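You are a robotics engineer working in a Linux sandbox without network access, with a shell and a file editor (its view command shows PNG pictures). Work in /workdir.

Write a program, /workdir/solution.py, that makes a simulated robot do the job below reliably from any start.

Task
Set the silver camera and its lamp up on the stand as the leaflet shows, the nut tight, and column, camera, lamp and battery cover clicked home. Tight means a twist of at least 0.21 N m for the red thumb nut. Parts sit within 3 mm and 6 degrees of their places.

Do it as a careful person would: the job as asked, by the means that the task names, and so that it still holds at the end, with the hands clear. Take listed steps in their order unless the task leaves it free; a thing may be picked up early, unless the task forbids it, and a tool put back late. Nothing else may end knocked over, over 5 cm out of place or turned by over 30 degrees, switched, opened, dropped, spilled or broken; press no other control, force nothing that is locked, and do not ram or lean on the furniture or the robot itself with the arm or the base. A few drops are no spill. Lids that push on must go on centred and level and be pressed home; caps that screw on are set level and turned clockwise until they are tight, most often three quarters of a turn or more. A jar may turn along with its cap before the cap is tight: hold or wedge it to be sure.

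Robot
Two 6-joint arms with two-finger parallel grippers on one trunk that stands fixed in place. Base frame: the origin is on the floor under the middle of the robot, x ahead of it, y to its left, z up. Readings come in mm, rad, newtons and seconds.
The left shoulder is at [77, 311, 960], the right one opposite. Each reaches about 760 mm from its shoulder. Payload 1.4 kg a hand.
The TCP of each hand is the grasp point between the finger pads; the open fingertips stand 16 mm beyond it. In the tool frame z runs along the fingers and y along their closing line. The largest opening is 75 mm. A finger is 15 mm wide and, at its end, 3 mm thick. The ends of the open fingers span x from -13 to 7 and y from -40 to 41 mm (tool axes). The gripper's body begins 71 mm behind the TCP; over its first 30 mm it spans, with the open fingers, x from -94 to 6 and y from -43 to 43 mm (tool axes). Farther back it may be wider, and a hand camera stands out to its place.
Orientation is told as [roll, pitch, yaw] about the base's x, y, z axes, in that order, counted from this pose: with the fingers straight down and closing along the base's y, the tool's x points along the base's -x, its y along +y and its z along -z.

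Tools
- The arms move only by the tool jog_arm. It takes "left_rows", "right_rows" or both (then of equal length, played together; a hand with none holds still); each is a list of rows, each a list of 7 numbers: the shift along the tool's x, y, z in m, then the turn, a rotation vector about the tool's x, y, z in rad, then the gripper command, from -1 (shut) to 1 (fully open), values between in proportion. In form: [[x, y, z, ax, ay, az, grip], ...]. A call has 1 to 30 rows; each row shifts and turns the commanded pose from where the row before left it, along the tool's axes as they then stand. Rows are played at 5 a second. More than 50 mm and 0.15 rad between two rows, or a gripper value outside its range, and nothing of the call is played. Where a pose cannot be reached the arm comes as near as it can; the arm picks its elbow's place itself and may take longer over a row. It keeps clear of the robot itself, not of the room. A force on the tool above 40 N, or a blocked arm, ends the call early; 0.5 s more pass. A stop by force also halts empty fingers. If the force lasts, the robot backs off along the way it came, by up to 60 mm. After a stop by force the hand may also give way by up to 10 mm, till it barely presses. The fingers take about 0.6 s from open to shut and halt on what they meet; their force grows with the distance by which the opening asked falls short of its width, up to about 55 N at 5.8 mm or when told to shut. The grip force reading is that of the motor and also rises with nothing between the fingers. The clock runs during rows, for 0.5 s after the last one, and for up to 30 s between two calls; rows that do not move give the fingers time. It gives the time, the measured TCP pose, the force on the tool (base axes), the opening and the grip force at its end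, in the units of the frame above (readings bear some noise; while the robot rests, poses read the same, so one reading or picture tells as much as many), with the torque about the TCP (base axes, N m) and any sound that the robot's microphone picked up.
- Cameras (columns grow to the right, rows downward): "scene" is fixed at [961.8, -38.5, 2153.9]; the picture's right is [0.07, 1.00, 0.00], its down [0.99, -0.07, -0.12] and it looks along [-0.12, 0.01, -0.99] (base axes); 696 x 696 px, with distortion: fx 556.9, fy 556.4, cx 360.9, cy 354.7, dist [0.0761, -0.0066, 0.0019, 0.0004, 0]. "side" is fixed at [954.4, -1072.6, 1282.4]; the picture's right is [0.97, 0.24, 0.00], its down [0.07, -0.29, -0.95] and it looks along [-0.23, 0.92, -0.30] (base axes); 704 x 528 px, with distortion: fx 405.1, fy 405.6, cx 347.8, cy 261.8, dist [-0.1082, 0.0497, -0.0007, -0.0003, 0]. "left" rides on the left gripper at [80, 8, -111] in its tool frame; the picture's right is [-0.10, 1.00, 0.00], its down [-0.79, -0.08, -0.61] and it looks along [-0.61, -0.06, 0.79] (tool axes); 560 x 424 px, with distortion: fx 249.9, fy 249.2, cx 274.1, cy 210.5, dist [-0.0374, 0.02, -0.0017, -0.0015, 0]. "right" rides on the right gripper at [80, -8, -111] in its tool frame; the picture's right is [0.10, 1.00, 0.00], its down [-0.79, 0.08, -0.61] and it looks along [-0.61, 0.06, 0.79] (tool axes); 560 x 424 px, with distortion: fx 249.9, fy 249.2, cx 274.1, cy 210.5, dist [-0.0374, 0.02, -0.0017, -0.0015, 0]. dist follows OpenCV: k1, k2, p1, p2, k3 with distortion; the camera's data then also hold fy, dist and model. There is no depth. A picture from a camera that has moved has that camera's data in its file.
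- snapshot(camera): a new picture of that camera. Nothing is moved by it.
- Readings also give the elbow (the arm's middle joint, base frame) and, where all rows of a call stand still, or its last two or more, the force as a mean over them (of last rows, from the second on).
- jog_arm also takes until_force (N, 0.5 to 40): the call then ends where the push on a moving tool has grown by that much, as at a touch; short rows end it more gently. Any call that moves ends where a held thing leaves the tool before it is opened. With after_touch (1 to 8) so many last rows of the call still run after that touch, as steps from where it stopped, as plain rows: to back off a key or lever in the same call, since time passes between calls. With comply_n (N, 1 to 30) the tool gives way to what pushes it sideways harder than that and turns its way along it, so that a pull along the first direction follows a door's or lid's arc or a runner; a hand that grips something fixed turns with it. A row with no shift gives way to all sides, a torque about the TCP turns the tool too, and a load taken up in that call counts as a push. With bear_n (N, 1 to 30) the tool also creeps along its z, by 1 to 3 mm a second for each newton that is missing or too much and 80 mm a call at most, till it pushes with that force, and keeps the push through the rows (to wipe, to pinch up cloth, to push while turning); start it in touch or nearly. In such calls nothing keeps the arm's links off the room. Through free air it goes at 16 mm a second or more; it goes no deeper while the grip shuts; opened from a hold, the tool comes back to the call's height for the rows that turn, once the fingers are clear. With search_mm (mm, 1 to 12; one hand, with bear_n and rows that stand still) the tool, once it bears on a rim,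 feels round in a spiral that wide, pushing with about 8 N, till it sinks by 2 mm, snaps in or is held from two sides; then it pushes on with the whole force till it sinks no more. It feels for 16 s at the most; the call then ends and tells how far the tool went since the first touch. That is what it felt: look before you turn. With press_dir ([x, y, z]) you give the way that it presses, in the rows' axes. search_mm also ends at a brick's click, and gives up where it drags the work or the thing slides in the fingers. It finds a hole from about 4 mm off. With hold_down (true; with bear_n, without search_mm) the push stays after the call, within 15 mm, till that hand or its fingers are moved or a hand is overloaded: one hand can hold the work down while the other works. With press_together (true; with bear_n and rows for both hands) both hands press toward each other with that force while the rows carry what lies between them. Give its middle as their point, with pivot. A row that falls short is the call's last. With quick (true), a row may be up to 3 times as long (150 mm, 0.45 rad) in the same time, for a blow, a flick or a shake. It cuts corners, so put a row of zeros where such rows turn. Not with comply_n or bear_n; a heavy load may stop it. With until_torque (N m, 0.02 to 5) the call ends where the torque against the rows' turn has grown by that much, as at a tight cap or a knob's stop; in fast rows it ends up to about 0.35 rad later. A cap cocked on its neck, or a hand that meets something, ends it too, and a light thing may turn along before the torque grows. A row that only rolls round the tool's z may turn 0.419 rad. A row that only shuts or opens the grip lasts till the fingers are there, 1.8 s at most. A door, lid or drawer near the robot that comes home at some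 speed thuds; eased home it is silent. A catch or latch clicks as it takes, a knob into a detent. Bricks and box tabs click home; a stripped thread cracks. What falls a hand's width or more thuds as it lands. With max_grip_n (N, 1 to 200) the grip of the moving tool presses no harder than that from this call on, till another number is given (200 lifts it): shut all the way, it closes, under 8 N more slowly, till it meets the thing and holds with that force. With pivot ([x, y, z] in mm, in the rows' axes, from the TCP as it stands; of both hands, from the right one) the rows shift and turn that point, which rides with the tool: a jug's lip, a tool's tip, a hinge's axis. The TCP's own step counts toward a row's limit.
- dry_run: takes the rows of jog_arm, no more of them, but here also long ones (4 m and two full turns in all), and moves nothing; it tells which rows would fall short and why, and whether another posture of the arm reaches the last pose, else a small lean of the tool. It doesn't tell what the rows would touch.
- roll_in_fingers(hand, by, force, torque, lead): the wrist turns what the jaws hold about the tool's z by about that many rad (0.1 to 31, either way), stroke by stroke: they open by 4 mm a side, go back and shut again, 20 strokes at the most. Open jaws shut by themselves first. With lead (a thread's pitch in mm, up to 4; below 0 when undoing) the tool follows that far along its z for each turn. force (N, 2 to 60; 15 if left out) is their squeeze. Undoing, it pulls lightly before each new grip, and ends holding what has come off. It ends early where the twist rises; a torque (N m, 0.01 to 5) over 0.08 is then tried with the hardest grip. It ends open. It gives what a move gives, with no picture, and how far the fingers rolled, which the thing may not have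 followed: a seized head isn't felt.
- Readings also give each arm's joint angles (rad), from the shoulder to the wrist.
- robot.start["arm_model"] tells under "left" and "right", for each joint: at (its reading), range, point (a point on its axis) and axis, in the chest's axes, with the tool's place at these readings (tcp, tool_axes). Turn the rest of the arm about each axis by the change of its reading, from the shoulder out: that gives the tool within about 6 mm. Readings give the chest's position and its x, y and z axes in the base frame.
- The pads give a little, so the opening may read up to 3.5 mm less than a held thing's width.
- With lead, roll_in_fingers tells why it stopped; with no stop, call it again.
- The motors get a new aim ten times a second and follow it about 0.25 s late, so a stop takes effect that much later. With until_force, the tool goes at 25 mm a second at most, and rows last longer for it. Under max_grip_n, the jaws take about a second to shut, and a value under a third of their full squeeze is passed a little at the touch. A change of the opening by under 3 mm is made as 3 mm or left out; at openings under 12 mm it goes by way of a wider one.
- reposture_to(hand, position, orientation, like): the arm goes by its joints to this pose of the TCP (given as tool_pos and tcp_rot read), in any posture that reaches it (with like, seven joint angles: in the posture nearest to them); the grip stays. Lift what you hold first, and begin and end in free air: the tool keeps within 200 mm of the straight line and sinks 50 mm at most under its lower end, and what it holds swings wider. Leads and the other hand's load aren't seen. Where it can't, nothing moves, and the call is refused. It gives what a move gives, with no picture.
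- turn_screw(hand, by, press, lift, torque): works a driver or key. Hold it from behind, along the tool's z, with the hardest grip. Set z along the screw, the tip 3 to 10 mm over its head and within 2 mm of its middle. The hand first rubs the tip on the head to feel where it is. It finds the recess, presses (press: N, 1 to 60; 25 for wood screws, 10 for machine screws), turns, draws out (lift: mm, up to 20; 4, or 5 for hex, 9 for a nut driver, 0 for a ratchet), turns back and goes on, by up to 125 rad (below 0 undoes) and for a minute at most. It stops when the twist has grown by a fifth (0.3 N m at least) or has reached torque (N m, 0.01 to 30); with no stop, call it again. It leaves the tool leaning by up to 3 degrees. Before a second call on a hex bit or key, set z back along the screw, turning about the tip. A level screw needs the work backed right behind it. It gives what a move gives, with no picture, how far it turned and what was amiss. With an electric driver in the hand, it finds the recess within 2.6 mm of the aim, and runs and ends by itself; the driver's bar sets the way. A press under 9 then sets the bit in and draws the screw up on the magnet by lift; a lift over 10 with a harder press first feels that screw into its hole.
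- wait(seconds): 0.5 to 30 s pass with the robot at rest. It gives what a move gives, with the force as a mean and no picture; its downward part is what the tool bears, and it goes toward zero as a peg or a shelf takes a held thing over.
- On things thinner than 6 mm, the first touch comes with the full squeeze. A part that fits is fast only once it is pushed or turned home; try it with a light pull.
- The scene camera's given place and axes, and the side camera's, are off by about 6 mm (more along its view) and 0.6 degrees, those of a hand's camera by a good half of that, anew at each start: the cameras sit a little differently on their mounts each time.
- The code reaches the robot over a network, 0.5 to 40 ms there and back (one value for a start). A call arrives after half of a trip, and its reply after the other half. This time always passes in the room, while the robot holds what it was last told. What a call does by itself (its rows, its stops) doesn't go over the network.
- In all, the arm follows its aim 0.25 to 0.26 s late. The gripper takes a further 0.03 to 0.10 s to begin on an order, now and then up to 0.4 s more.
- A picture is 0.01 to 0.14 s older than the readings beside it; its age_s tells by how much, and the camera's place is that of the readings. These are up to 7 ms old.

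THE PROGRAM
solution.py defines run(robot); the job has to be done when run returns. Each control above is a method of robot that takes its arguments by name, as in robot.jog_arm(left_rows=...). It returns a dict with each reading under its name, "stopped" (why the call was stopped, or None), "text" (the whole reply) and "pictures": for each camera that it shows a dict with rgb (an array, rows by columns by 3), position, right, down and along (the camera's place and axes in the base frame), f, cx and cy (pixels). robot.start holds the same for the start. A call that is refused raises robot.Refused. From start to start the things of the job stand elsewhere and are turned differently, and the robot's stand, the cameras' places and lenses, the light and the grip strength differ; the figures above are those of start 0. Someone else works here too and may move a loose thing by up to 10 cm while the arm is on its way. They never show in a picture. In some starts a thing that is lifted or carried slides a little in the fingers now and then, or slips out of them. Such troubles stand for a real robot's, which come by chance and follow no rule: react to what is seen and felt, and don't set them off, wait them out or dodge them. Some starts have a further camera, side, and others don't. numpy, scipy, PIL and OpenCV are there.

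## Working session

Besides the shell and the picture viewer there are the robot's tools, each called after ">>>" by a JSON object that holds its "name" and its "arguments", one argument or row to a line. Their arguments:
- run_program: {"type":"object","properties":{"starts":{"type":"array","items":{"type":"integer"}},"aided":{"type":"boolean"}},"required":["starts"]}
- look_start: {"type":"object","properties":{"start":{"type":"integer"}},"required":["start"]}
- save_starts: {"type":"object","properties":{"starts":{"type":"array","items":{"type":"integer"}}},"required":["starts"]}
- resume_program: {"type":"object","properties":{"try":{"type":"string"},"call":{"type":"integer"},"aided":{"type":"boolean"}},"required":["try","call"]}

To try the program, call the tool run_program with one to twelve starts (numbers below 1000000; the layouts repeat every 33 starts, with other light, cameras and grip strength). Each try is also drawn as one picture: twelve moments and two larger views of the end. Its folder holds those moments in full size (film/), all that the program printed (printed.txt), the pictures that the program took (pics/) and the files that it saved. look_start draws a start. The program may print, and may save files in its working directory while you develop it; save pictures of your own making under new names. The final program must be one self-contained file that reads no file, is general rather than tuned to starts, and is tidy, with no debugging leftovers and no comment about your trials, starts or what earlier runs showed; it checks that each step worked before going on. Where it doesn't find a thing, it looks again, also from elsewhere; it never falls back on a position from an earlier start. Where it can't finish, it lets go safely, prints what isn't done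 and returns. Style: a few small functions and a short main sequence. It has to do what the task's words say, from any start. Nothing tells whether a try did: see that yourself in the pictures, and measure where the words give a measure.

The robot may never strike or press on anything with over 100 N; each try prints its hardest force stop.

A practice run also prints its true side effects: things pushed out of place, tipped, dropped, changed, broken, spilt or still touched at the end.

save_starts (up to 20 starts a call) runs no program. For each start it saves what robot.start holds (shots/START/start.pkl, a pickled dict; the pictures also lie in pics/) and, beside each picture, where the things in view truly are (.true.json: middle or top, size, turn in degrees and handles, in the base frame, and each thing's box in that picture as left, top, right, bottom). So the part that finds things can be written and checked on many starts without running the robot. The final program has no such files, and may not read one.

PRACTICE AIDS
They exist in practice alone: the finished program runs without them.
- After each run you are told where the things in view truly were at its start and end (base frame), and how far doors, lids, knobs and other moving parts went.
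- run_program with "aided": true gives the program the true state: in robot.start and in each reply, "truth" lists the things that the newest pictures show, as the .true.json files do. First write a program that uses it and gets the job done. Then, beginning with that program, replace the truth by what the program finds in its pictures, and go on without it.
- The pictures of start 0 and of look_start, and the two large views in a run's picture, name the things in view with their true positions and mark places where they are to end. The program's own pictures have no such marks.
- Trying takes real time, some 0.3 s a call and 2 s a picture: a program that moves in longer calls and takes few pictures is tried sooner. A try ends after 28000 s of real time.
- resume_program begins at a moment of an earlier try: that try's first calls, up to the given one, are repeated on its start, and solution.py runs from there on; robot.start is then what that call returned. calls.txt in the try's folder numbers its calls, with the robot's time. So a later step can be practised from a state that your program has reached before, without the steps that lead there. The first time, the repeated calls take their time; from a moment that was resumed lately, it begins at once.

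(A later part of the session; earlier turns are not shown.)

```bash
cd /workdir; cat src/o_fit.py src/p_main.py
```

```text
# ---------------------------------------------------------------- putting parts in their places

class Seat:
    """Where a part belongs on its base. It slides `depth` mm from first touch to home, and may drop the last few."""

    def __init__(self, part, base, place, depth, drops=(0,), snaps=False):
        self.part, self.base, self.T, self.depth, self.drops, self.snaps = part, base, pose(place), depth, drops, snaps
        self.entered = self.clicked = False
        self.misses, part.seat = 0, self

    def final(self):
        """Where the part will be once its base is in place too."""
        return (self.base.seat.final() if self.base.seat else self.base.place()) @ self.T

    def place(self, height=0):
        return self.base.place() @ self.T @ shift(z=height)

    def error(self):
        """The part's offset from home (mm and rad), in the seat's axes."""
        return twist_of(inv(self.place()) @ self.part.place())

    def home(self):
        error = self.error()
        return self.clicked if self.snaps else abs(error[:3]).max() < 2.5 and abs(error[3:5]).max() < 4 * DEG


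def guide_in(bench, arm, seat):
    """Lower the held part onto its seat and nudge it toward the middle; tell whether it sank in."""
    part, mouth = seat.part, seat.depth
    for attempt in range(3):
        arm.line(seat.place(mouth + 4) @ inv(part.T), step=6)
        arm.settle(seat.place(mouth + 4), part.T)
        bench.look(arm)
        arm.settle(seat.place(mouth + 4), part.T)
        log('  hover', seat.error() / [1, 1, 1, DEG, DEG, DEG])
        arm.bear(seat.place(mouth - 1), part.T, -Z)
        for k, side_force in enumerate((0, 1.5, 2, 0, 2, 2.5)):
            error = seat.error()
            log('  feel', k, error / [1, 1, 1, DEG, DEG, DEG], arm.wrench[:3])
            if error[2] < mouth - 3:
                return True
            if k == 3:
                bench.look(arm)
                error = seat.error()
            if np.hypot(*error[:2]) > 4:
                break
            push = unit(np.r_[-error[:2], 0]) * side_force - 4 * Z
            goal = seat.place(error[2] - 2) @ pose(np.r_[error[:2], 0] * (k == 0))
            arm.bear(goal, part.T, seat.place()[:3, :3] @ push, rows=2)
    return False


def slide_down(arm, seat, height):
    """Let the part run down its guide under a light push, as far as it will."""
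    for force in (3, 3, 3, 3, 3, 4, 5, 6, 7):
        left = seat.error()[2] - height
        log('  slide', seat.error() / [1, 1, 1, DEG, DEG, DEG], arm.wrench[:3])
        if left < 1.5:
            return
        arm.bear(seat.place(height + max(left - 10, 0)), seat.part.T, -Z * force * (left < 30 or force > 3), rows=3)


def press(arm, at, forces):
    """Push down with each force in turn, easing off in between, until something clicks."""
    for force in forces:
        if arm.clicked:
            break
        rest, effort = arm.q + arm.neutral(), arm.effort(-Z * force, at)
        effort += np.clip(effort, -arm.lag, arm.lag)
        arm.command(rest + np.outer([.2, .4, .6, .8, 1, 1, .8, .6, .4, .2, .05], effort))
        log('  press', force, arm.wrench[:3])
    return arm.clicked


def check_seated(bench, arm, seat):
    """See how the part sits on its base. Unless it has clicked or is all but hidden in its bore, it has to show."""
    part, left = seat.part, max(seat.error()[2], 6)
    bench.foot.loosen(ON_TABLE)
    for height, doubt in ((0, 2), (left, left / 2))[:2 - seat.clicked]:
        part.reset(seat.base, seat.T @ shift(z=height), spread(.4, .4, doubt, 1, 1, 1))
        seen = part in bench.look(arm).seen
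        log('  seated', part.name, seen, seat.error() / [1, 1, 1, DEG, DEG, DEG])
        if seen:
            return
    part.reset(seat.base, seat.T, spread(.4, .4, 2, 1, 1, 1))
    if not seat.clicked and part.name != 'battery':
        part.known = ROUGH
        raise Trouble('the %s is not seen in its place' % part.name)


def put_in(bench, arm, seat):
    """Carry the held part to its seat, guide it in and let go."""
    part = seat.part
    cost, which, drop = (a[0] for a in placing(bench, arm, seat, inv(part.T)[None], np.array([arm.width]), 0))
    require(np.isfinite(cost), 'the %s is held awkwardly' % part.name)
    seat.T = seat.T @ which
    park(bench, arm.other)
    go(bench, arm, arm.solve(seat.place(seat.depth + 22) @ inv(part.T))[0])
    must_see(bench, arm, seat.base)
    check_held(bench, arm)
    arm.clicked = False
    if not (guide_in(bench, arm, seat) and filled(arm)):
        arm.line(seat.place(seat.depth + 22) @ inv(part.T), step=6)
        seat.misses += 1
        if seat.misses % 2 == 0 and filled(arm):
            put_down(bench, arm)
        raise Trouble('the %s does not go in' % part.name)
    slide_down(arm, seat, drop + 3 * seat.snaps)
    seat.entered, seat.clicked = True, seat.snaps and press(arm, part.T, (18, 23, 27, 31) if arm.width != LENS else ())
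    let_go(arm, seat.base)
    check_seated(bench, arm, seat)


def tamp(bench, seat):
    """Press on top of a part that sits in its seat but is not home, with the tips of the shut fingers."""
    part, tip = seat.part, shift(z=16)
    top = part.shape.corners[abs(part.shape.corners[:, 0]) < 30, 2].max(initial=part.shape.solids[0][1][:, 2].max())
    tools = pose(apply(part.place(), Z * (top + 7))) @ POKES
    costs = [ease_of(arm, tools, np.zeros(len(tools)), [back(0), back(45)], obstacles(bench)) + tools[:, 2, 2] for arm in bench.arms]
    require(np.isfinite(costs).any(), 'no way to press on the %s' % part.name)
    side, best = np.unravel_index(np.argmin(costs), np.shape(costs))
    arm, hold = bench.arms[side], inv(part.place()) @ tools[best]
    park(bench, arm.other)
    approach(bench, arm, part, hold, 0)
    for _ in range(1 + int(seat.error()[2] / 10)):
        arm.bear(shift(z=-8) @ arm.place() @ tip, tip, -3 * Z)
    arm.clicked = False
    seat.clicked = press(arm, tip, (18, 23, 27, 31, 34) if seat.snaps else (6,)) and seat.snaps
    arm.line(shift(z=8) @ arm.place() @ shift(z=-40), step=8, hold=2)
    check_seated(bench, arm, seat)


def install(bench, seat):
    """Do one step of the leaflet, or what is left of it."""
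    part = seat.part
    if seat.entered and part.known == MISSING:
        part.reset(seat.base, seat.T, spread(.4, .4, 2, .6, .6, 1))
        part.known = SURE
    require(part.known == bench.foot.known == SURE, 'the %s is not found' % (part if bench.foot.known else bench.foot).name)
    if part.parent is not seat.base:
        seat.entered = False
        put_in(bench, fetch(bench, seat), seat)
    if not seat.home():
        tamp(bench, seat)
    require(seat.home(), 'the %s is not home' % part.name)
    part.reset(seat.base, seat.T, spread(.2, .2, .2, .2, .2, .5))


# ---------------------------------------------------------------- the thumb nut

def nut_hold(azimuth, tilt):
    return shift(z=10.5) @ turn(Z, azimuth) @ turn(Y, -tilt) @ FINGERS_DOWN @ FINGERTIP


def plan_strokes(bench, nut):
    """The arm and the holds, 20 degrees apart and clockwise, that give the longest free stroke."""
    options = []
    for arm, tilt in itertools.product(bench.arms, (30, 38, 45, 52, 60)):
        holds = np.array([inv(pose(R=nut.place()[:3, :3])) @ nut_hold(a, tilt) for a in range(180, -180, -5)])
        costs = ease_of(arm, nut.place() @ holds, np.full(len(holds), 46), [back(0), back(45), up(9.1 - nut.T[2, 3])], obstacles(bench, nut))
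        for free, run in itertools.groupby(range(len(holds)), lambda i: costs[i] < np.inf):
            run = list(run)
            margin = max(len(run) - 25, 4) // 2
            options.append((free * min(len(run), 29) - abs(tilt - 42) / 10, arm, holds[run[margin:-margin][:25:4]]))
    _, arm, holds = max(options, key=lambda option: option[0])
    require(len(holds) > 1, 'no room to turn the nut')
    return arm, holds


def twist_by(arm, nut, hold, degrees, push=0):
    """Turn the hand about the nut's axis, from the hold on; return the torque that is then felt."""
    steps = np.linspace(0, degrees, int(abs(degrees) / 7) + 2)[1:]
    arm.follow(arm.solve(np.array([nut.place() @ turn(Z, a) @ hold for a in steps]))[0], push=-Z * push)
    return arm.wrench[5]


def tight(felt):
    return np.mean(felt[-2:]) > .33 or np.mean(felt[-5:]) > .28


def screw_tight(bench, nut):
    """Run the nut down stroke by stroke, and in small steps once the twist grows, until it is tight."""
    arm, holds = plan_strokes(bench, nut)
    park(bench, arm.other)
    approach(bench, arm, nut, holds[0], wide(30))
    idle = [[twist_by(arm, nut, hold, -20)] for hold in holds[:-1]]
    log('  air', np.ravel(idle) / 10)
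    turned, felt = 20 * len(idle), [0] * 5
    for stroke in range(240 // len(holds)):
        twist_by(arm, nut, turn(Z, -turned) @ holds[0], turned)
        bench.foot.loosen(ON_TABLE)
        bench.look(arm)
        arm.settle(nut.place() @ holds[0], tolerance=(1.5, 1, 1.5, 2.5, 2.5, 2.5), tries=3)
        close_on(arm, nut, 30, 30)
        turned = 0; first = len(felt)
        while turned < 20 * len(idle) and not tight(felt):
            readings, fine = idle[turned // 20], max(felt[-3:]) > .11
            step = 5 if fine else 20 - turned % 20
            torque = twist_by(arm, nut, turn(Z, -turned) @ holds[0], -step, 4 if fine else 1)
            turned += step
            felt.append(torque - np.median(readings))
            if felt[-1] < .11 and not fine:
                readings.append(torque)
        log('  stroke', stroke, np.array(felt[first:]) / 10, arm.squeeze, sc(inv(nut.place() @ turn(Z, -turned) @ holds[0]) @ arm.place())[:3])
        arm.command([arm.q + arm.neutral()])
        nut.T = nut.T @ shift(z=-min(turned / 360, nut.T[2, 3] - 9.1))
        if tight(felt):
            break
        arm.set_grip(42)
    withdraw(arm)
    require(tight(felt), 'the nut does not get tight')


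def seats_of(parts):
    """The leaflet's steps, in their order."""
    foot, bracket, lamp = parts['foot'], parts['bracket'], parts['lamp']
    return [Seat(parts['column'], foot, (0, 0, 12.3), 32.7, snaps=True),
            Seat(bracket, foot, (0, 0, 122.5), 7),
            Seat(parts['nut'], bracket, (0, 0, 14.5), 5.3),
            Seat(lamp, bracket, (60, 0, 9.1), 7.9, snaps=True),
            Seat(parts['battery'], lamp, (15, 0, 27.5), 42.5, (3, 8, 14)),
            Seat(parts['battery2'], lamp, (-15, 0, 27.5), 42.5, (3, 8, 14)),
            Seat(parts['cover'], lamp, (0, 0, 70), 8, snaps=True),
            Seat(parts['filter'], lamp, (0, -20, 4.3), 57.7, (0, 6, 14)),
            Seat(parts['diffuser'], lamp, (0, -28, 4.3), 57.7, (0, 6, 14)),
            Seat(parts['camera'], bracket, (-68, 0, 9.1), 7.9, snaps=True)]
# ---------------------------------------------------------------- the job

def move_aside(bench, part, built):
    """Move a loose part to a spot that stays free; tell whether that could be done."""
    for hold in ways_to_take(bench, part.name, part.place(), obstacles(bench, part))[:24:8]:
        spot = free_spot(bench, part, hold, built)
        if spot is not None:
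            pick_up(bench, part, hold)
            put_down(bench, hold.arm, spot)
            survey(bench)
            return True
    return False


def make_room(bench, seats):
    """Where the growing stand would shut a loose part in, move that part or its neighbour aside now."""
    require(bench.foot.known, 'the foot is not found')
    empty_hands(bench)
    loose = [seat.part for seat in seats if seat.part.known and not seat.part.parent]
    for k, part in enumerate(seat.part for seat in seats):
        def free_without(*gone):
            built = [(seat.part.shape, seat.final()) for seat in seats[:k]]
            return ways_to_take(bench, part.name, part.place(), obstacles(bench, *gone, *[seat.part for seat in seats[:k + 1]]) + built)

        if part in loose and not free_without():
            near = sorted(loose, key=lambda p: np.linalg.norm(p.centre() - part.centre()))[:3]
            any(move_aside(bench, p, [(seat.part.shape, seat.final()) for seat in seats] + [(part.shape, part.place())])
                for p in near if p is part or free_without(p))


def persist(bench, step, *arguments):
    """Try a step until it works; before each try, see what the hands hold and look for whatever is in doubt."""
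    for _ in range(8):
        try:
            for arm in bench.arms:
                if arm.held:
                    check_held(bench, arm)
            survey(bench)
            step(bench, *arguments)
            return True
        except (Trouble, bench.robot.Refused) as trouble:
            print('Trouble: %s.' % trouble)
            log('TROUBLE', trouble, 'call', _CALLS[0])
    return False


def empty_hands(bench):
    for arm in bench.arms:
        if arm.held:
            put_down(bench, arm)


def hands_off(bench):
    empty_hands(bench)
    for arm in bench.arms:
        park(bench, arm)


def run(robot):
    bench = Bench(robot)
    seats = seats_of(bench.kit)
    steps = [('seat the ' + seat.part.name, install, seat) for seat in seats]
    steps.insert(3, ('tighten the nut', screw_tight, bench.kit['nut']))
    find_scenery(bench)
    persist(bench, make_room, seats)
    while steps and persist(bench, *steps[0][1:]):
        steps.pop(0)
    with contextlib.suppress(Trouble, robot.Refused):
        hands_off(bench)
    print('Not done: %s.' % ', '.join(step[0] for step in steps) if steps else 'The camera and its lamp are set up.')
```

```bash
cd /workdir; cat src/a_geom.py src/b_hand.py src/c_vision.py
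```

```text
import collections
import contextlib
import functools
import itertools
import operator

import cv2
import numpy as np
from scipy.spatial import ConvexHull
from scipy.spatial.distance import cdist
from scipy.spatial.transform import Rotation

DEG = np.pi / 180
X, Y, Z = np.eye(3)


# ---------------------------------------------------------------- poses (4 x 4, mm)

def pose(p=(0, 0, 0), R=None):
    T = np.eye(4)
    T[:3, 3] = p
    if R is not None:
        T[:3, :3] = R
    return T


def shift(x=0, y=0, z=0):
    return pose((x, y, z))


def rotation(vector):
    return cv2.Rodrigues(np.asarray(vector, float))[0]


def rotvec(R):
    return Rotation.from_matrix(R[:3, :3]).as_rotvec()


def turn(axis, degrees):
    return pose(R=rotation(np.asarray(axis) * degrees * DEG))


def inv(T):
    return pose(-T[:3, :3].T @ T[:3, 3], T[:3, :3].T)


def apply(T, points):
    return np.asarray(points) @ T[:3, :3].T + T[:3, 3]


def expand(twist):
    return pose(twist[:3], rotation(twist[3:]))


def twist_of(T):
    return np.r_[T[:3, 3], rotvec(T)]


def skew(v):
    return np.array([[0, -v[2], v[1]], [v[2], 0, -v[0]], [-v[1], v[0], 0]])


def adjoint(T):
    R = T[:3, :3]
    return np.block([[R, skew(T[:3, 3]) @ R], [np.zeros((3, 3)), R]])


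def unit(v):
    v = np.asarray(v, float)
    return v / (np.sqrt((v * v).sum(-1, keepdims=True)) + 1e-12)


def blend(A, B, s):
    return pose(A[:3, 3] + s * (B[:3, 3] - A[:3, 3]), A[:3, :3] @ rotation(s * rotvec(inv(A) @ B)))


def heading(v):
    return np.degrees(np.arctan2(v[1], v[0]))


def angle(a, b):
    return np.degrees(np.arccos(np.clip(unit(a) @ unit(b), -1, 1)))


def spread(*sigmas):
    """Covariance of a twist from three lengths (mm) and three angles (degrees)."""
    return np.diag((np.array(sigmas, float) * [1, 1, 1, DEG, DEG, DEG]) ** 2)


# ---------------------------------------------------------------- shapes

def rect(w, d, radius=0, x=0, y=0):
    """Counter-clockwise outline of a rectangle, its corners rounded by radius."""
    arc = np.linspace(0, 90, 5) if radius else [0]
    return np.array([(x + sx * (w / 2 - radius) + radius * np.cos((90 * k + a) * DEG),
                      y + sy * (d / 2 - radius) + radius * np.sin((90 * k + a) * DEG))
                     for k, (sx, sy) in enumerate([(1, 1), (-1, 1), (-1, -1), (1, -1)]) for a in arc])


def disc(diameter, x=0, y=0, n=20):
    a = np.arange(n) * 2 * np.pi / n
    return np.c_[x + np.cos(a) * diameter * .504, y + np.sin(a) * diameter * .504]


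class Shape:
    """Convex solids, which hide and collide, and the edges that a camera can see on them."""

    def __init__(self):
        self.solids, self.rows, self.glass = [], [], False

    def edge(self, at, a, b, n1, n2, smooth=0, bevel=0, shade=0, weight=1):
        """n1 and n2 are the normals of the faces that meet; shade is +1 where the left side is the brighter."""
        R = at[:3, :3]
        self.rows.append(np.r_[apply(at, a), apply(at, b), R @ n1, R @ n2, smooth, bevel, shade, weight])

    def solid(self, corners):
        corners = np.asarray(corners, float)
        planes = np.r_[ConvexHull(corners).equations, np.c_[np.eye(3), -corners.max(0)], np.c_[-np.eye(3), corners.min(0)]]
        planes = planes[np.unique(planes.round(4) + 0., axis=0, return_index=True)[1]]
        self.solids.append((planes, corners))

    def prism(self, outline, z0, z1, at=np.eye(4), bevel=0, top=1, bottom=1, sides=1):
        """top, bottom and sides weigh those edges; 0 leaves them out."""
        n = len(outline)
        low, high = np.c_[outline, [z0] * n], np.c_[outline, [z1] * n]
        normals = unit(np.cross(np.roll(low, -1, 0) - low, Z))
        for i in range(n):
            j = (i + 1) % n
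            self.edge(at, high[i], high[j], normals[i], Z, 0, bevel, 0, top)
            self.edge(at, low[i], low[j], normals[i], -Z, 0, bevel, 0, bottom)
            smooth = normals[i] @ normals[j] > .8
            self.edge(at, low[j], high[j], normals[i], normals[j], smooth, 0 if smooth else bevel, 0, sides)
        self.solid(apply(at, np.r_[low, high]))

    def mark(self, outline, z, at=np.eye(4), shade=-1, weight=1.5):
        """A darker (-1) or brighter (+1) figure on a face that looks along +z."""
        points = np.c_[outline, [z] * len(outline)]
        for a, b in zip(points, np.roll(points, -1, 0)):
            self.edge(at, a, b, Z, Z, 0, 0, shade, weight)

    def add(self, other, at):
        for r in other.rows:
            self.edge(at, r[:3], r[3:6], r[6:9], r[9:12], *r[12:])
        for planes, corners in other.solids:
            self.solids.append((planes @ inv(at), apply(at, corners)))
        return self

    def done(self):
        rows = np.array([r for r in self.rows if r[-1] > 0]).reshape(-1, 16)
        self.a, self.b, self.n1, self.n2 = np.split(rows[:, :12], 4, 1)
        self.smooth, self.bevel, self.shade, self.weight = rows[:, 12:].T
        self.corners = np.concatenate([c for _, c in self.solids])
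        self.middle = (self.corners.min(0) + self.corners.max(0)) / 2
        self.radius = np.linalg.norm(self.corners - self.middle, axis=1).max()
        return self

    def hides(self, eye, points, grow):
        """Which points lie behind the shape (grown by so many mm), seen from the eye."""
        hidden = np.zeros(len(points), bool)
        rays = points - eye
        along = np.clip(rays @ (self.middle - eye) / (rays * rays).sum(1), 0, 1)
        near = np.linalg.norm(eye + along[:, None] * rays - self.middle, axis=1) < self.radius + 2 * abs(grow)
        if near.any() and not self.glass:
            for planes, _ in self.solids:
                rate = rays[near] @ planes[:, :3].T
                rate[abs(rate) < 1e-9] = 1e-9
                t = (grow - planes[:, :3] @ eye - planes[:, 3]) / rate
                enter = np.where(rate < 0, t, 0).max(1)
                hidden[near] |= enter < np.where(rate > 0, t, 1).min(1).clip(max=1)
        return hidden

    def gap(self, points):
        """A lower bound of each point's distance from the shape; negative inside."""
        return np.min([(p[:, :3] @ points.T + p[:, 3:]).max(0) for p, _ in self.solids], 0)

    def edge_points(self, index, fraction, eye):
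        """Points on edges as the eye sees them: a rounded edge lies a little inside the sharp one."""
        a, b, n1, n2 = self.a[index], self.b[index], self.n1[index], self.n2[index]
        points = a + fraction[:, None] * (b - a)
        ray = eye - points
        both = ((n1 * ray).sum(1) > 0) & ((n2 * ray).sum(1) > 0)
        rim = unit(np.cross(b - a, ray))
        rim *= np.sign((rim * (n1 + n2)).sum(1))[:, None]
        return points + self.bevel[index, None] * (np.where(both[:, None], unit(n1 + n2), rim) - n1 - n2), ~both
def box_corners(x0, x1, y0, y1, z0, z1):
    return np.array(list(itertools.product((x0, x1), (y0, y1), (z0, z1))), float)


def finger_shape(side):
    """One finger in the tool frame, its pad in the plane y = 0."""
    shape, mirror = Shape(), np.array([1, side, 1.])
    sections = [(16.5, 2, -6), (11, 3, -9.4), (-12.7, 7.3, -26), (-35, 16.5, -41), (-49, 22.5, -60), (-58, 23.5, -90)]
    rings = [box_corners(back, 6.6, 0, thick, z, z) * mirror for z, thick, back in sections]
    for a, b in zip(rings, rings[1:]):
        shape.solid(np.r_[a, b])
    shape.solid(box_corners(-94, 6.6, 0, 24, -70, -56) * mirror)
    shape.solid(box_corners(*((-94, -60) if side > 0 else (-30, 6.6)), -38, 0, -70, -59) * mirror)
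    outer = [(6.6, 0, 16.5), (6.6, 2, 16.5), (6.6, 7.3, -12.7)] + (
        [(6.6, 22.3, -48.5), (6.6, 23.9, -58)] if side > 0 else [(6.6, 22.9, -50.3), (6.6, 23, -64)])
    inner = [(3.6, 0, 16.5), (-9.4, 0, 11), (-25.5, 0, -12), (-40.6, 0, -35)]
    for line in (np.array(outer) * mirror, np.array(inner) * mirror):
        for a, b in zip(line, line[1:]):
            shape.edge(np.eye(4), a, b, X, X)
    return shape.done()


def palm_shape():
    shape = Shape()
    shape.solid(box_corners(-94, 4, -43, 43, -95, -70))
    shape.solid(box_corners(-76, -12, -32, 32, -205, -95))
    return shape.done()


FINGERS = {side: finger_shape(side) for side in (1, -1)}
PALM = palm_shape()
MOUNT = {'left': pose([80.3, 8, -110.8], rotation([-.4955, -.5475, 1.601])),
         'right': pose([80.3, -8.3, -111.3], rotation([-.5323, -.4838, 1.4147]))}
MOUNT_SPREAD = spread(2.5, 2.5, 4, .25, .25, .25)


def gripper(T, opening):
    """The pieces of a hand whose tool frame is T."""
    return [(FINGERS[side], T @ shift(y=side * opening / 2)) for side in (1, -1)] + [(PALM, T)]
# ---------------------------------------------------------------- pictures and edge fitting

GAMMA, PIXEL_NOISE = 2, .9
ANY = (-9, 9)
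# Ranges of log(red / green), of log(blue / green) and of a third of log(brightness / the table's brightness).
TONES = dict(grey=[(-.14, .22), (-.28, .15), ANY], dark=[(-.14, .32), (-.42, .15), (-9, -.17)], any=[ANY] * 3,
             blue=[(-2, -.1), (.17, 2), ANY], teal=[(-.6, -.15), (-.05, .24), ANY], red=[(.65, 3), (-.4, .3), ANY],
             green=[(-2, .08), (-2, -.25), ANY], wood=[(.1, .55), (-1.1, -.15), ANY], amber=[(.42, 1), (-3, -.75), ANY])


class Picture:
    """A picture with the lens distortion taken out, and the edge evidence in it."""

    def __init__(self, data):
        self.K = np.array([[data['f'], 0, data['cx']], [0, data.get('fy', data['f']), data['cy']], [0, 0, 1]])
        self.size = np.array(data['rgb'].shape[1::-1])
        maps = cv2.initUndistortRectifyMap(self.K, np.array(data.get('dist', np.zeros(5)), float), None, self.K,
                                           tuple(map(int, self.size)), cv2.CV_32FC1)
        self.rgb = cv2.remap(data['rgb'].astype(np.float32), *maps, cv2.INTER_CUBIC,
                             borderMode=cv2.BORDER_REPLICATE).clip(0, 255)
        self.valid = (np.minimum(*maps) > 2) & (maps[0] < self.size[0] - 3) & (maps[1] < self.size[1] - 3)
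        self.told = pose(data['position'], Rotation.from_matrix(np.c_[data['right'], data['down'], data['along']]).as_matrix())
        soft = cv2.GaussianBlur(self.rgb ** GAMMA, (0, 0), .7)
        self.gx, self.gy = (cv2.Scharr(soft, -1, *d) / 32 for d in ((1, 0), (0, 1)))
        around = cv2.GaussianBlur(soft.mean(2), (0, 0), 2.5) ** (1 / GAMMA) + 1
        self.level = (around * .03 + 1.5) * GAMMA * around ** (GAMMA - 1)
        self.maps = {}

    def project(self, points):
        K = self.K.astype(points.dtype)
        return points[..., :2] / np.maximum(points[..., 2:], 1) * K.diagonal()[:2] + K[:2, 2]

    def ray(self, pixels):
        return np.c_[(np.atleast_2d(pixels) - self.K[:2, 2]) / self.K.diagonal()[:2], np.ones(len(np.atleast_2d(pixels)))]

    def inside(self, pixels, border=3):
        ok = ((pixels > border) & (pixels < self.size - 1 - border)).all(-1)
        u, v = np.where(ok[..., None], pixels, 0).astype(int).T
        return ok & self.valid[v, u].T

    @staticmethod
    def read(image, pixels):
        pixels = pixels.astype(np.float32)
        return cv2.remap(image, pixels[..., 0], pixels[..., 1], cv2.INTER_LINEAR, borderMode=cv2.BORDER_REPLICATE)

    def tone(self, name):
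        """How well each pixel has a colour, from 0 to 1."""
        if name not in self.maps:
            logs, (low, high) = np.log(self.rgb + 4), np.transpose(TONES[name])
            light = logs.max(2) - np.percentile(logs.max(2), 80)
            colour = np.dstack([logs[..., ::2] - logs[..., 1:2], light / 3])
            self.maps[name] = (.5 - np.maximum(low - colour, colour - high).max(2) / .16).clip(0, 1).astype(np.float32) * self.valid
        return self.maps[name]

    def pick(self, image, pixels, layer=0):
        """The nearest pixels' values; the picture's border holds none."""
        u, v = ((pixels[..., k] + .5).clip(0, self.size[k] - 1).astype(int) for k in (0, 1))
        return image.ravel()[(layer * self.size[1] + v) * self.size[0] + u]

    def edges_at(self, pixels, tangent, shade, blur):
        direction = (np.arctan2(-tangent[..., 0], tangent[..., 1]) * (8 / np.pi) + 16.5).astype(int) + 8 * (shade < 0)
        return self.pick(self.evidence(blur), pixels, (direction & np.where(shade == 0, 7, 15)) + 8 * (shade != 0)) * np.float32(.01)

    def crests(self):
        """Edge strength in 24 layers: 8 directions of any shade, then 16 that tell dark from bright."""
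        xx, xy, yy = (cv2.GaussianBlur((a * b).mean(2), (0, 0), .7) for a, b in ((self.gx, self.gx), (self.gx, self.gy), (self.gy, self.gy)))
        strength = np.sqrt(np.hypot(xx - yy, 2 * xy))
        direction = np.arctan2(2 * xy, xx - yy) / 2
        crest = (strength / (cv2.dilate(strength, np.ones((3, 3))) + 1e-3)) ** 2
        strength = crest * strength ** 2 / (strength ** 2 + self.level ** 2) * self.valid
        gx, gy = self.gx.mean(2), self.gy.mean(2)
        layers = [cv2.convertScaleAbs(strength * np.cos(direction - k * np.pi / 8) ** 8, alpha=250) for k in range(8)]
        return layers + [layers[k % 8] * (gx * np.cos(k * np.pi / 8) + gy * np.sin(k * np.pi / 8) > 0) for k in range(16)]

    @functools.lru_cache(14)
    def evidence(self, blur):
        """The crests, blurred, in per cent of a perfect edge."""
        gain = .4 * np.sqrt(1 + blur ** 2 / 1.2)
        return np.array([cv2.convertScaleAbs(cv2.GaussianBlur(np.float32(layer), (0, 0), blur), alpha=gain) for layer in self.crests])


class Outline:
    """Sample points on the visible edges of a shape at pose T (camera frame); others are (shape, pose, margin)."""

    def __init__(self, picture, shape, T, others=(), step=2.5):
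        eye = inv(T)[:3, 3]
        rays = unit(eye - (shape.a + shape.b) / 2)
        f1, f2 = (shape.n1 * rays).sum(1), (shape.n2 * rays).sum(1)
        seen = np.where(shape.smooth > 0, f1 * f2 < 0, np.maximum(f1, f2) > .08)
        a, b = apply(T, shape.a), apply(T, shape.b)
        length = np.linalg.norm(picture.project(b) - picture.project(a), axis=1).clip(max=800) / step
        counts = np.ceil(length).astype(int) * (seen & (np.minimum(a[:, 2], b[:, 2]) > 15) & (length > .2))
        index = np.repeat(np.arange(len(counts)), counts)
        fraction = (np.arange(len(index)) - np.repeat(np.cumsum(counts) - counts, counts) + .5) / counts[index]
        points, rim = shape.edge_points(index, fraction, eye)
        keep = picture.inside(picture.project(apply(T, points)))
        keep[keep] = ~shape.hides(eye, points[keep] + unit(eye - points[keep]) * (.3 + 2 * shape.bevel[index[keep], None]), -.2)
        for other, place, margin in others:
            keep[keep] = ~other.hides(inv(place)[:3, 3], apply(inv(place) @ T, points[keep]), margin)
        self.index, self.fraction, self.points = index[keep], fraction[keep], points[keep]
        index = self.index
        self.shade = shape.shade[index]
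        self.weight = (shape.weight * length / counts.clip(min=1))[index] * np.where(rim[keep] | (self.shade != 0), 1, .6)
        seen_at = apply(T, self.points)
        self.pixels = picture.project(seen_at)
        self.tangent = unit(picture.project(b[index]) - picture.project(a[index]))
        self.normal = self.tangent[:, ::-1] * [1, -1]
        lens = np.zeros((len(index), 2, 3))
        lens[:, 0, 0] = lens[:, 1, 1] = 1
        lens[:, :, 2] = -seen_at[:, :2] / seen_at[:, 2:]
        lens = (lens * picture.K[0, 0] / seen_at[:, 2, None, None]) @ T[:3, :3]
        self.flow = np.concatenate([lens, np.cross(self.points[:, None], lens)], 2)
        self.J = np.einsum('ni,nij->nj', self.normal, self.flow)

    def __len__(self):
        return len(self.index)

    def offsets(self, picture, reach):
        """For each sample, how far along its normal the likeliest edge lies, and how clear that edge is."""
        steps = np.arange(-2 * reach - 1, 2 * reach + 1.1, .5)
        line = self.pixels[:, None] + steps[None, :, None] * self.normal[:, None]
        gx, gy = (sum(picture.read(g, line + s * self.tangent[:, None]) for s in (-1.3, 0, 1.3)) / 3
                  for g in (picture.gx, picture.gy))
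        across = gx * self.normal[:, None, :1] + gy * self.normal[:, None, 1:]
        along = gx * self.tangent[:, None, :1] + gy * self.tangent[:, None, 1:]
        size = np.sqrt((across ** 2).mean(2))
        clear = (size ** 2 - 3 * (along ** 2).mean(2)).clip(min=0) * (across.mean(2) * self.shade[:, None] >= 0)
        clear = clear / (clear + picture.read(picture.level, self.pixels[None]).T ** 2)
        left, mid, right = size[:, :-2], size[:, 1:-1], size[:, 2:]
        place = steps[1:-1] + .25 * (right - left) / (2 * mid - left - right).clip(min=1e-6)
        merit = ((mid >= left) & (mid > right)) * clear[:, 1:-1] * mid ** .3 * np.exp(-.5 * (steps[1:-1] / reach) ** 2)
        rows, best = np.arange(len(self)), merit.argmax(1)
        found = merit[rows, best] > 0
        return np.where(found, place[rows, best], 0), clear[rows, best + 1] * found


def search(picture, shape, T, cov, others, keep=3):
    """The few poses within the spread cov about T that the edge evidence favours most."""
    line = Outline(picture, shape, T, others)
    if len(line) < 8:
        return []
    some = slice(None, None, len(line) // 150 + 1)
    flow, weight, rng = line.flow[some], line.weight[some] / line.weight[some].sum(), np.random.default_rng(0)
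    metric = np.einsum('nij,nik->jk', flow, flow) / len(flow)
    root = np.linalg.cholesky(cov + spread(*[.01] * 6))
    sizes, axes = np.linalg.eigh(root.T @ metric @ root)
    sizes, axes = np.sqrt(sizes.clip(min=1e-9)), root @ axes
    if sizes.max() < .8:
        return [T]
    blur = 1 if sizes.max() < 3 else 2 if sizes.max() < 10 else 3
    count = int(np.clip(np.prod(np.maximum(1, 3 * sizes / blur)) * 6, 300, 12000))
    draws = rng.normal(size=(count, 6)) * 1.2 * (sizes > .4 * blur)
    for blur, width in ((blur, blur), (min(blur, 2), .6 * blur), (1, .6), (1, 0)):
        twists = (draws @ axes.T).astype(np.float32)
        pixels = line.pixels[some].astype(np.float32) + (twists @ flow.reshape(-1, 6).T.astype(np.float32)).reshape(len(draws), -1, 2)
        merit = picture.edges_at(pixels, line.tangent[some], line.shade[some], blur) @ weight - .004 * (draws ** 2).sum(1)
        best = []
        for i in np.argsort(-merit)[:400]:
            if len(best) < (12 if width else keep) and all(np.linalg.norm((draws[i] - b) * sizes) > 1.5 * blur for b in best):
                best.append(draws[i])
        draws = np.repeat(best, 80, 0)
        draws += rng.normal(size=draws.shape) * np.minimum(width / sizes, .7) * (np.arange(len(draws)) % 80 > 0)[:, None]
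    return [T @ expand(axes @ b) for b in best]


class Fit:
    """A shape's pose (camera frame) drawn onto the edges of a picture, from a start near it and a prior."""

    def __init__(self, picture, shape, T, prior, cov, others):
        stiffness = np.linalg.inv(cov + spread(*[.01] * 6))
        self.quality = self.merit = self.amount = 0
        self.T, self.info = T, np.zeros((6, 6))
        for reach in (2, 1.5, 1, 1):
            line = Outline(picture, shape, self.T, others)
            if len(line) < 8:
                return
            offset, clear = line.offsets(picture, reach)
            off_prior, step = twist_of(inv(prior) @ self.T), np.zeros(6)
            for _ in range(4):
                agree = 1 / (1 + ((offset - line.J @ step) / (.5 * reach)) ** 2) ** 2
                weight = line.weight * clear * agree / PIXEL_NOISE ** 2
                self.info = line.J.T @ (weight[:, None] * line.J)
                pull = line.J.T @ (weight * offset)
                step = np.linalg.solve(self.info + stiffness, pull - stiffness @ off_prior)
            self.T = self.T @ expand(step)
        self.pull = pull - self.info @ step
        self.line, self.offset, self.trust = line, offset - line.J @ step, weight
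        self.amount = line.weight.sum()
        self.quality = (line.weight * clear * np.exp(-.5 * (self.offset / .8) ** 2)).sum() / self.amount
        off_prior = twist_of(inv(prior) @ self.T)
        self.surprise = np.sqrt(off_prior @ stiffness @ off_prior)
        self.merit = self.quality - .004 * self.surprise ** 2


def locate(picture, shape, prior, cov, others=()):
    fits = [Fit(picture, shape, T, prior, cov, others) for T in search(picture, shape, prior, cov, others)]
    return max(fits, key=lambda fit: fit.merit, default=None)
```

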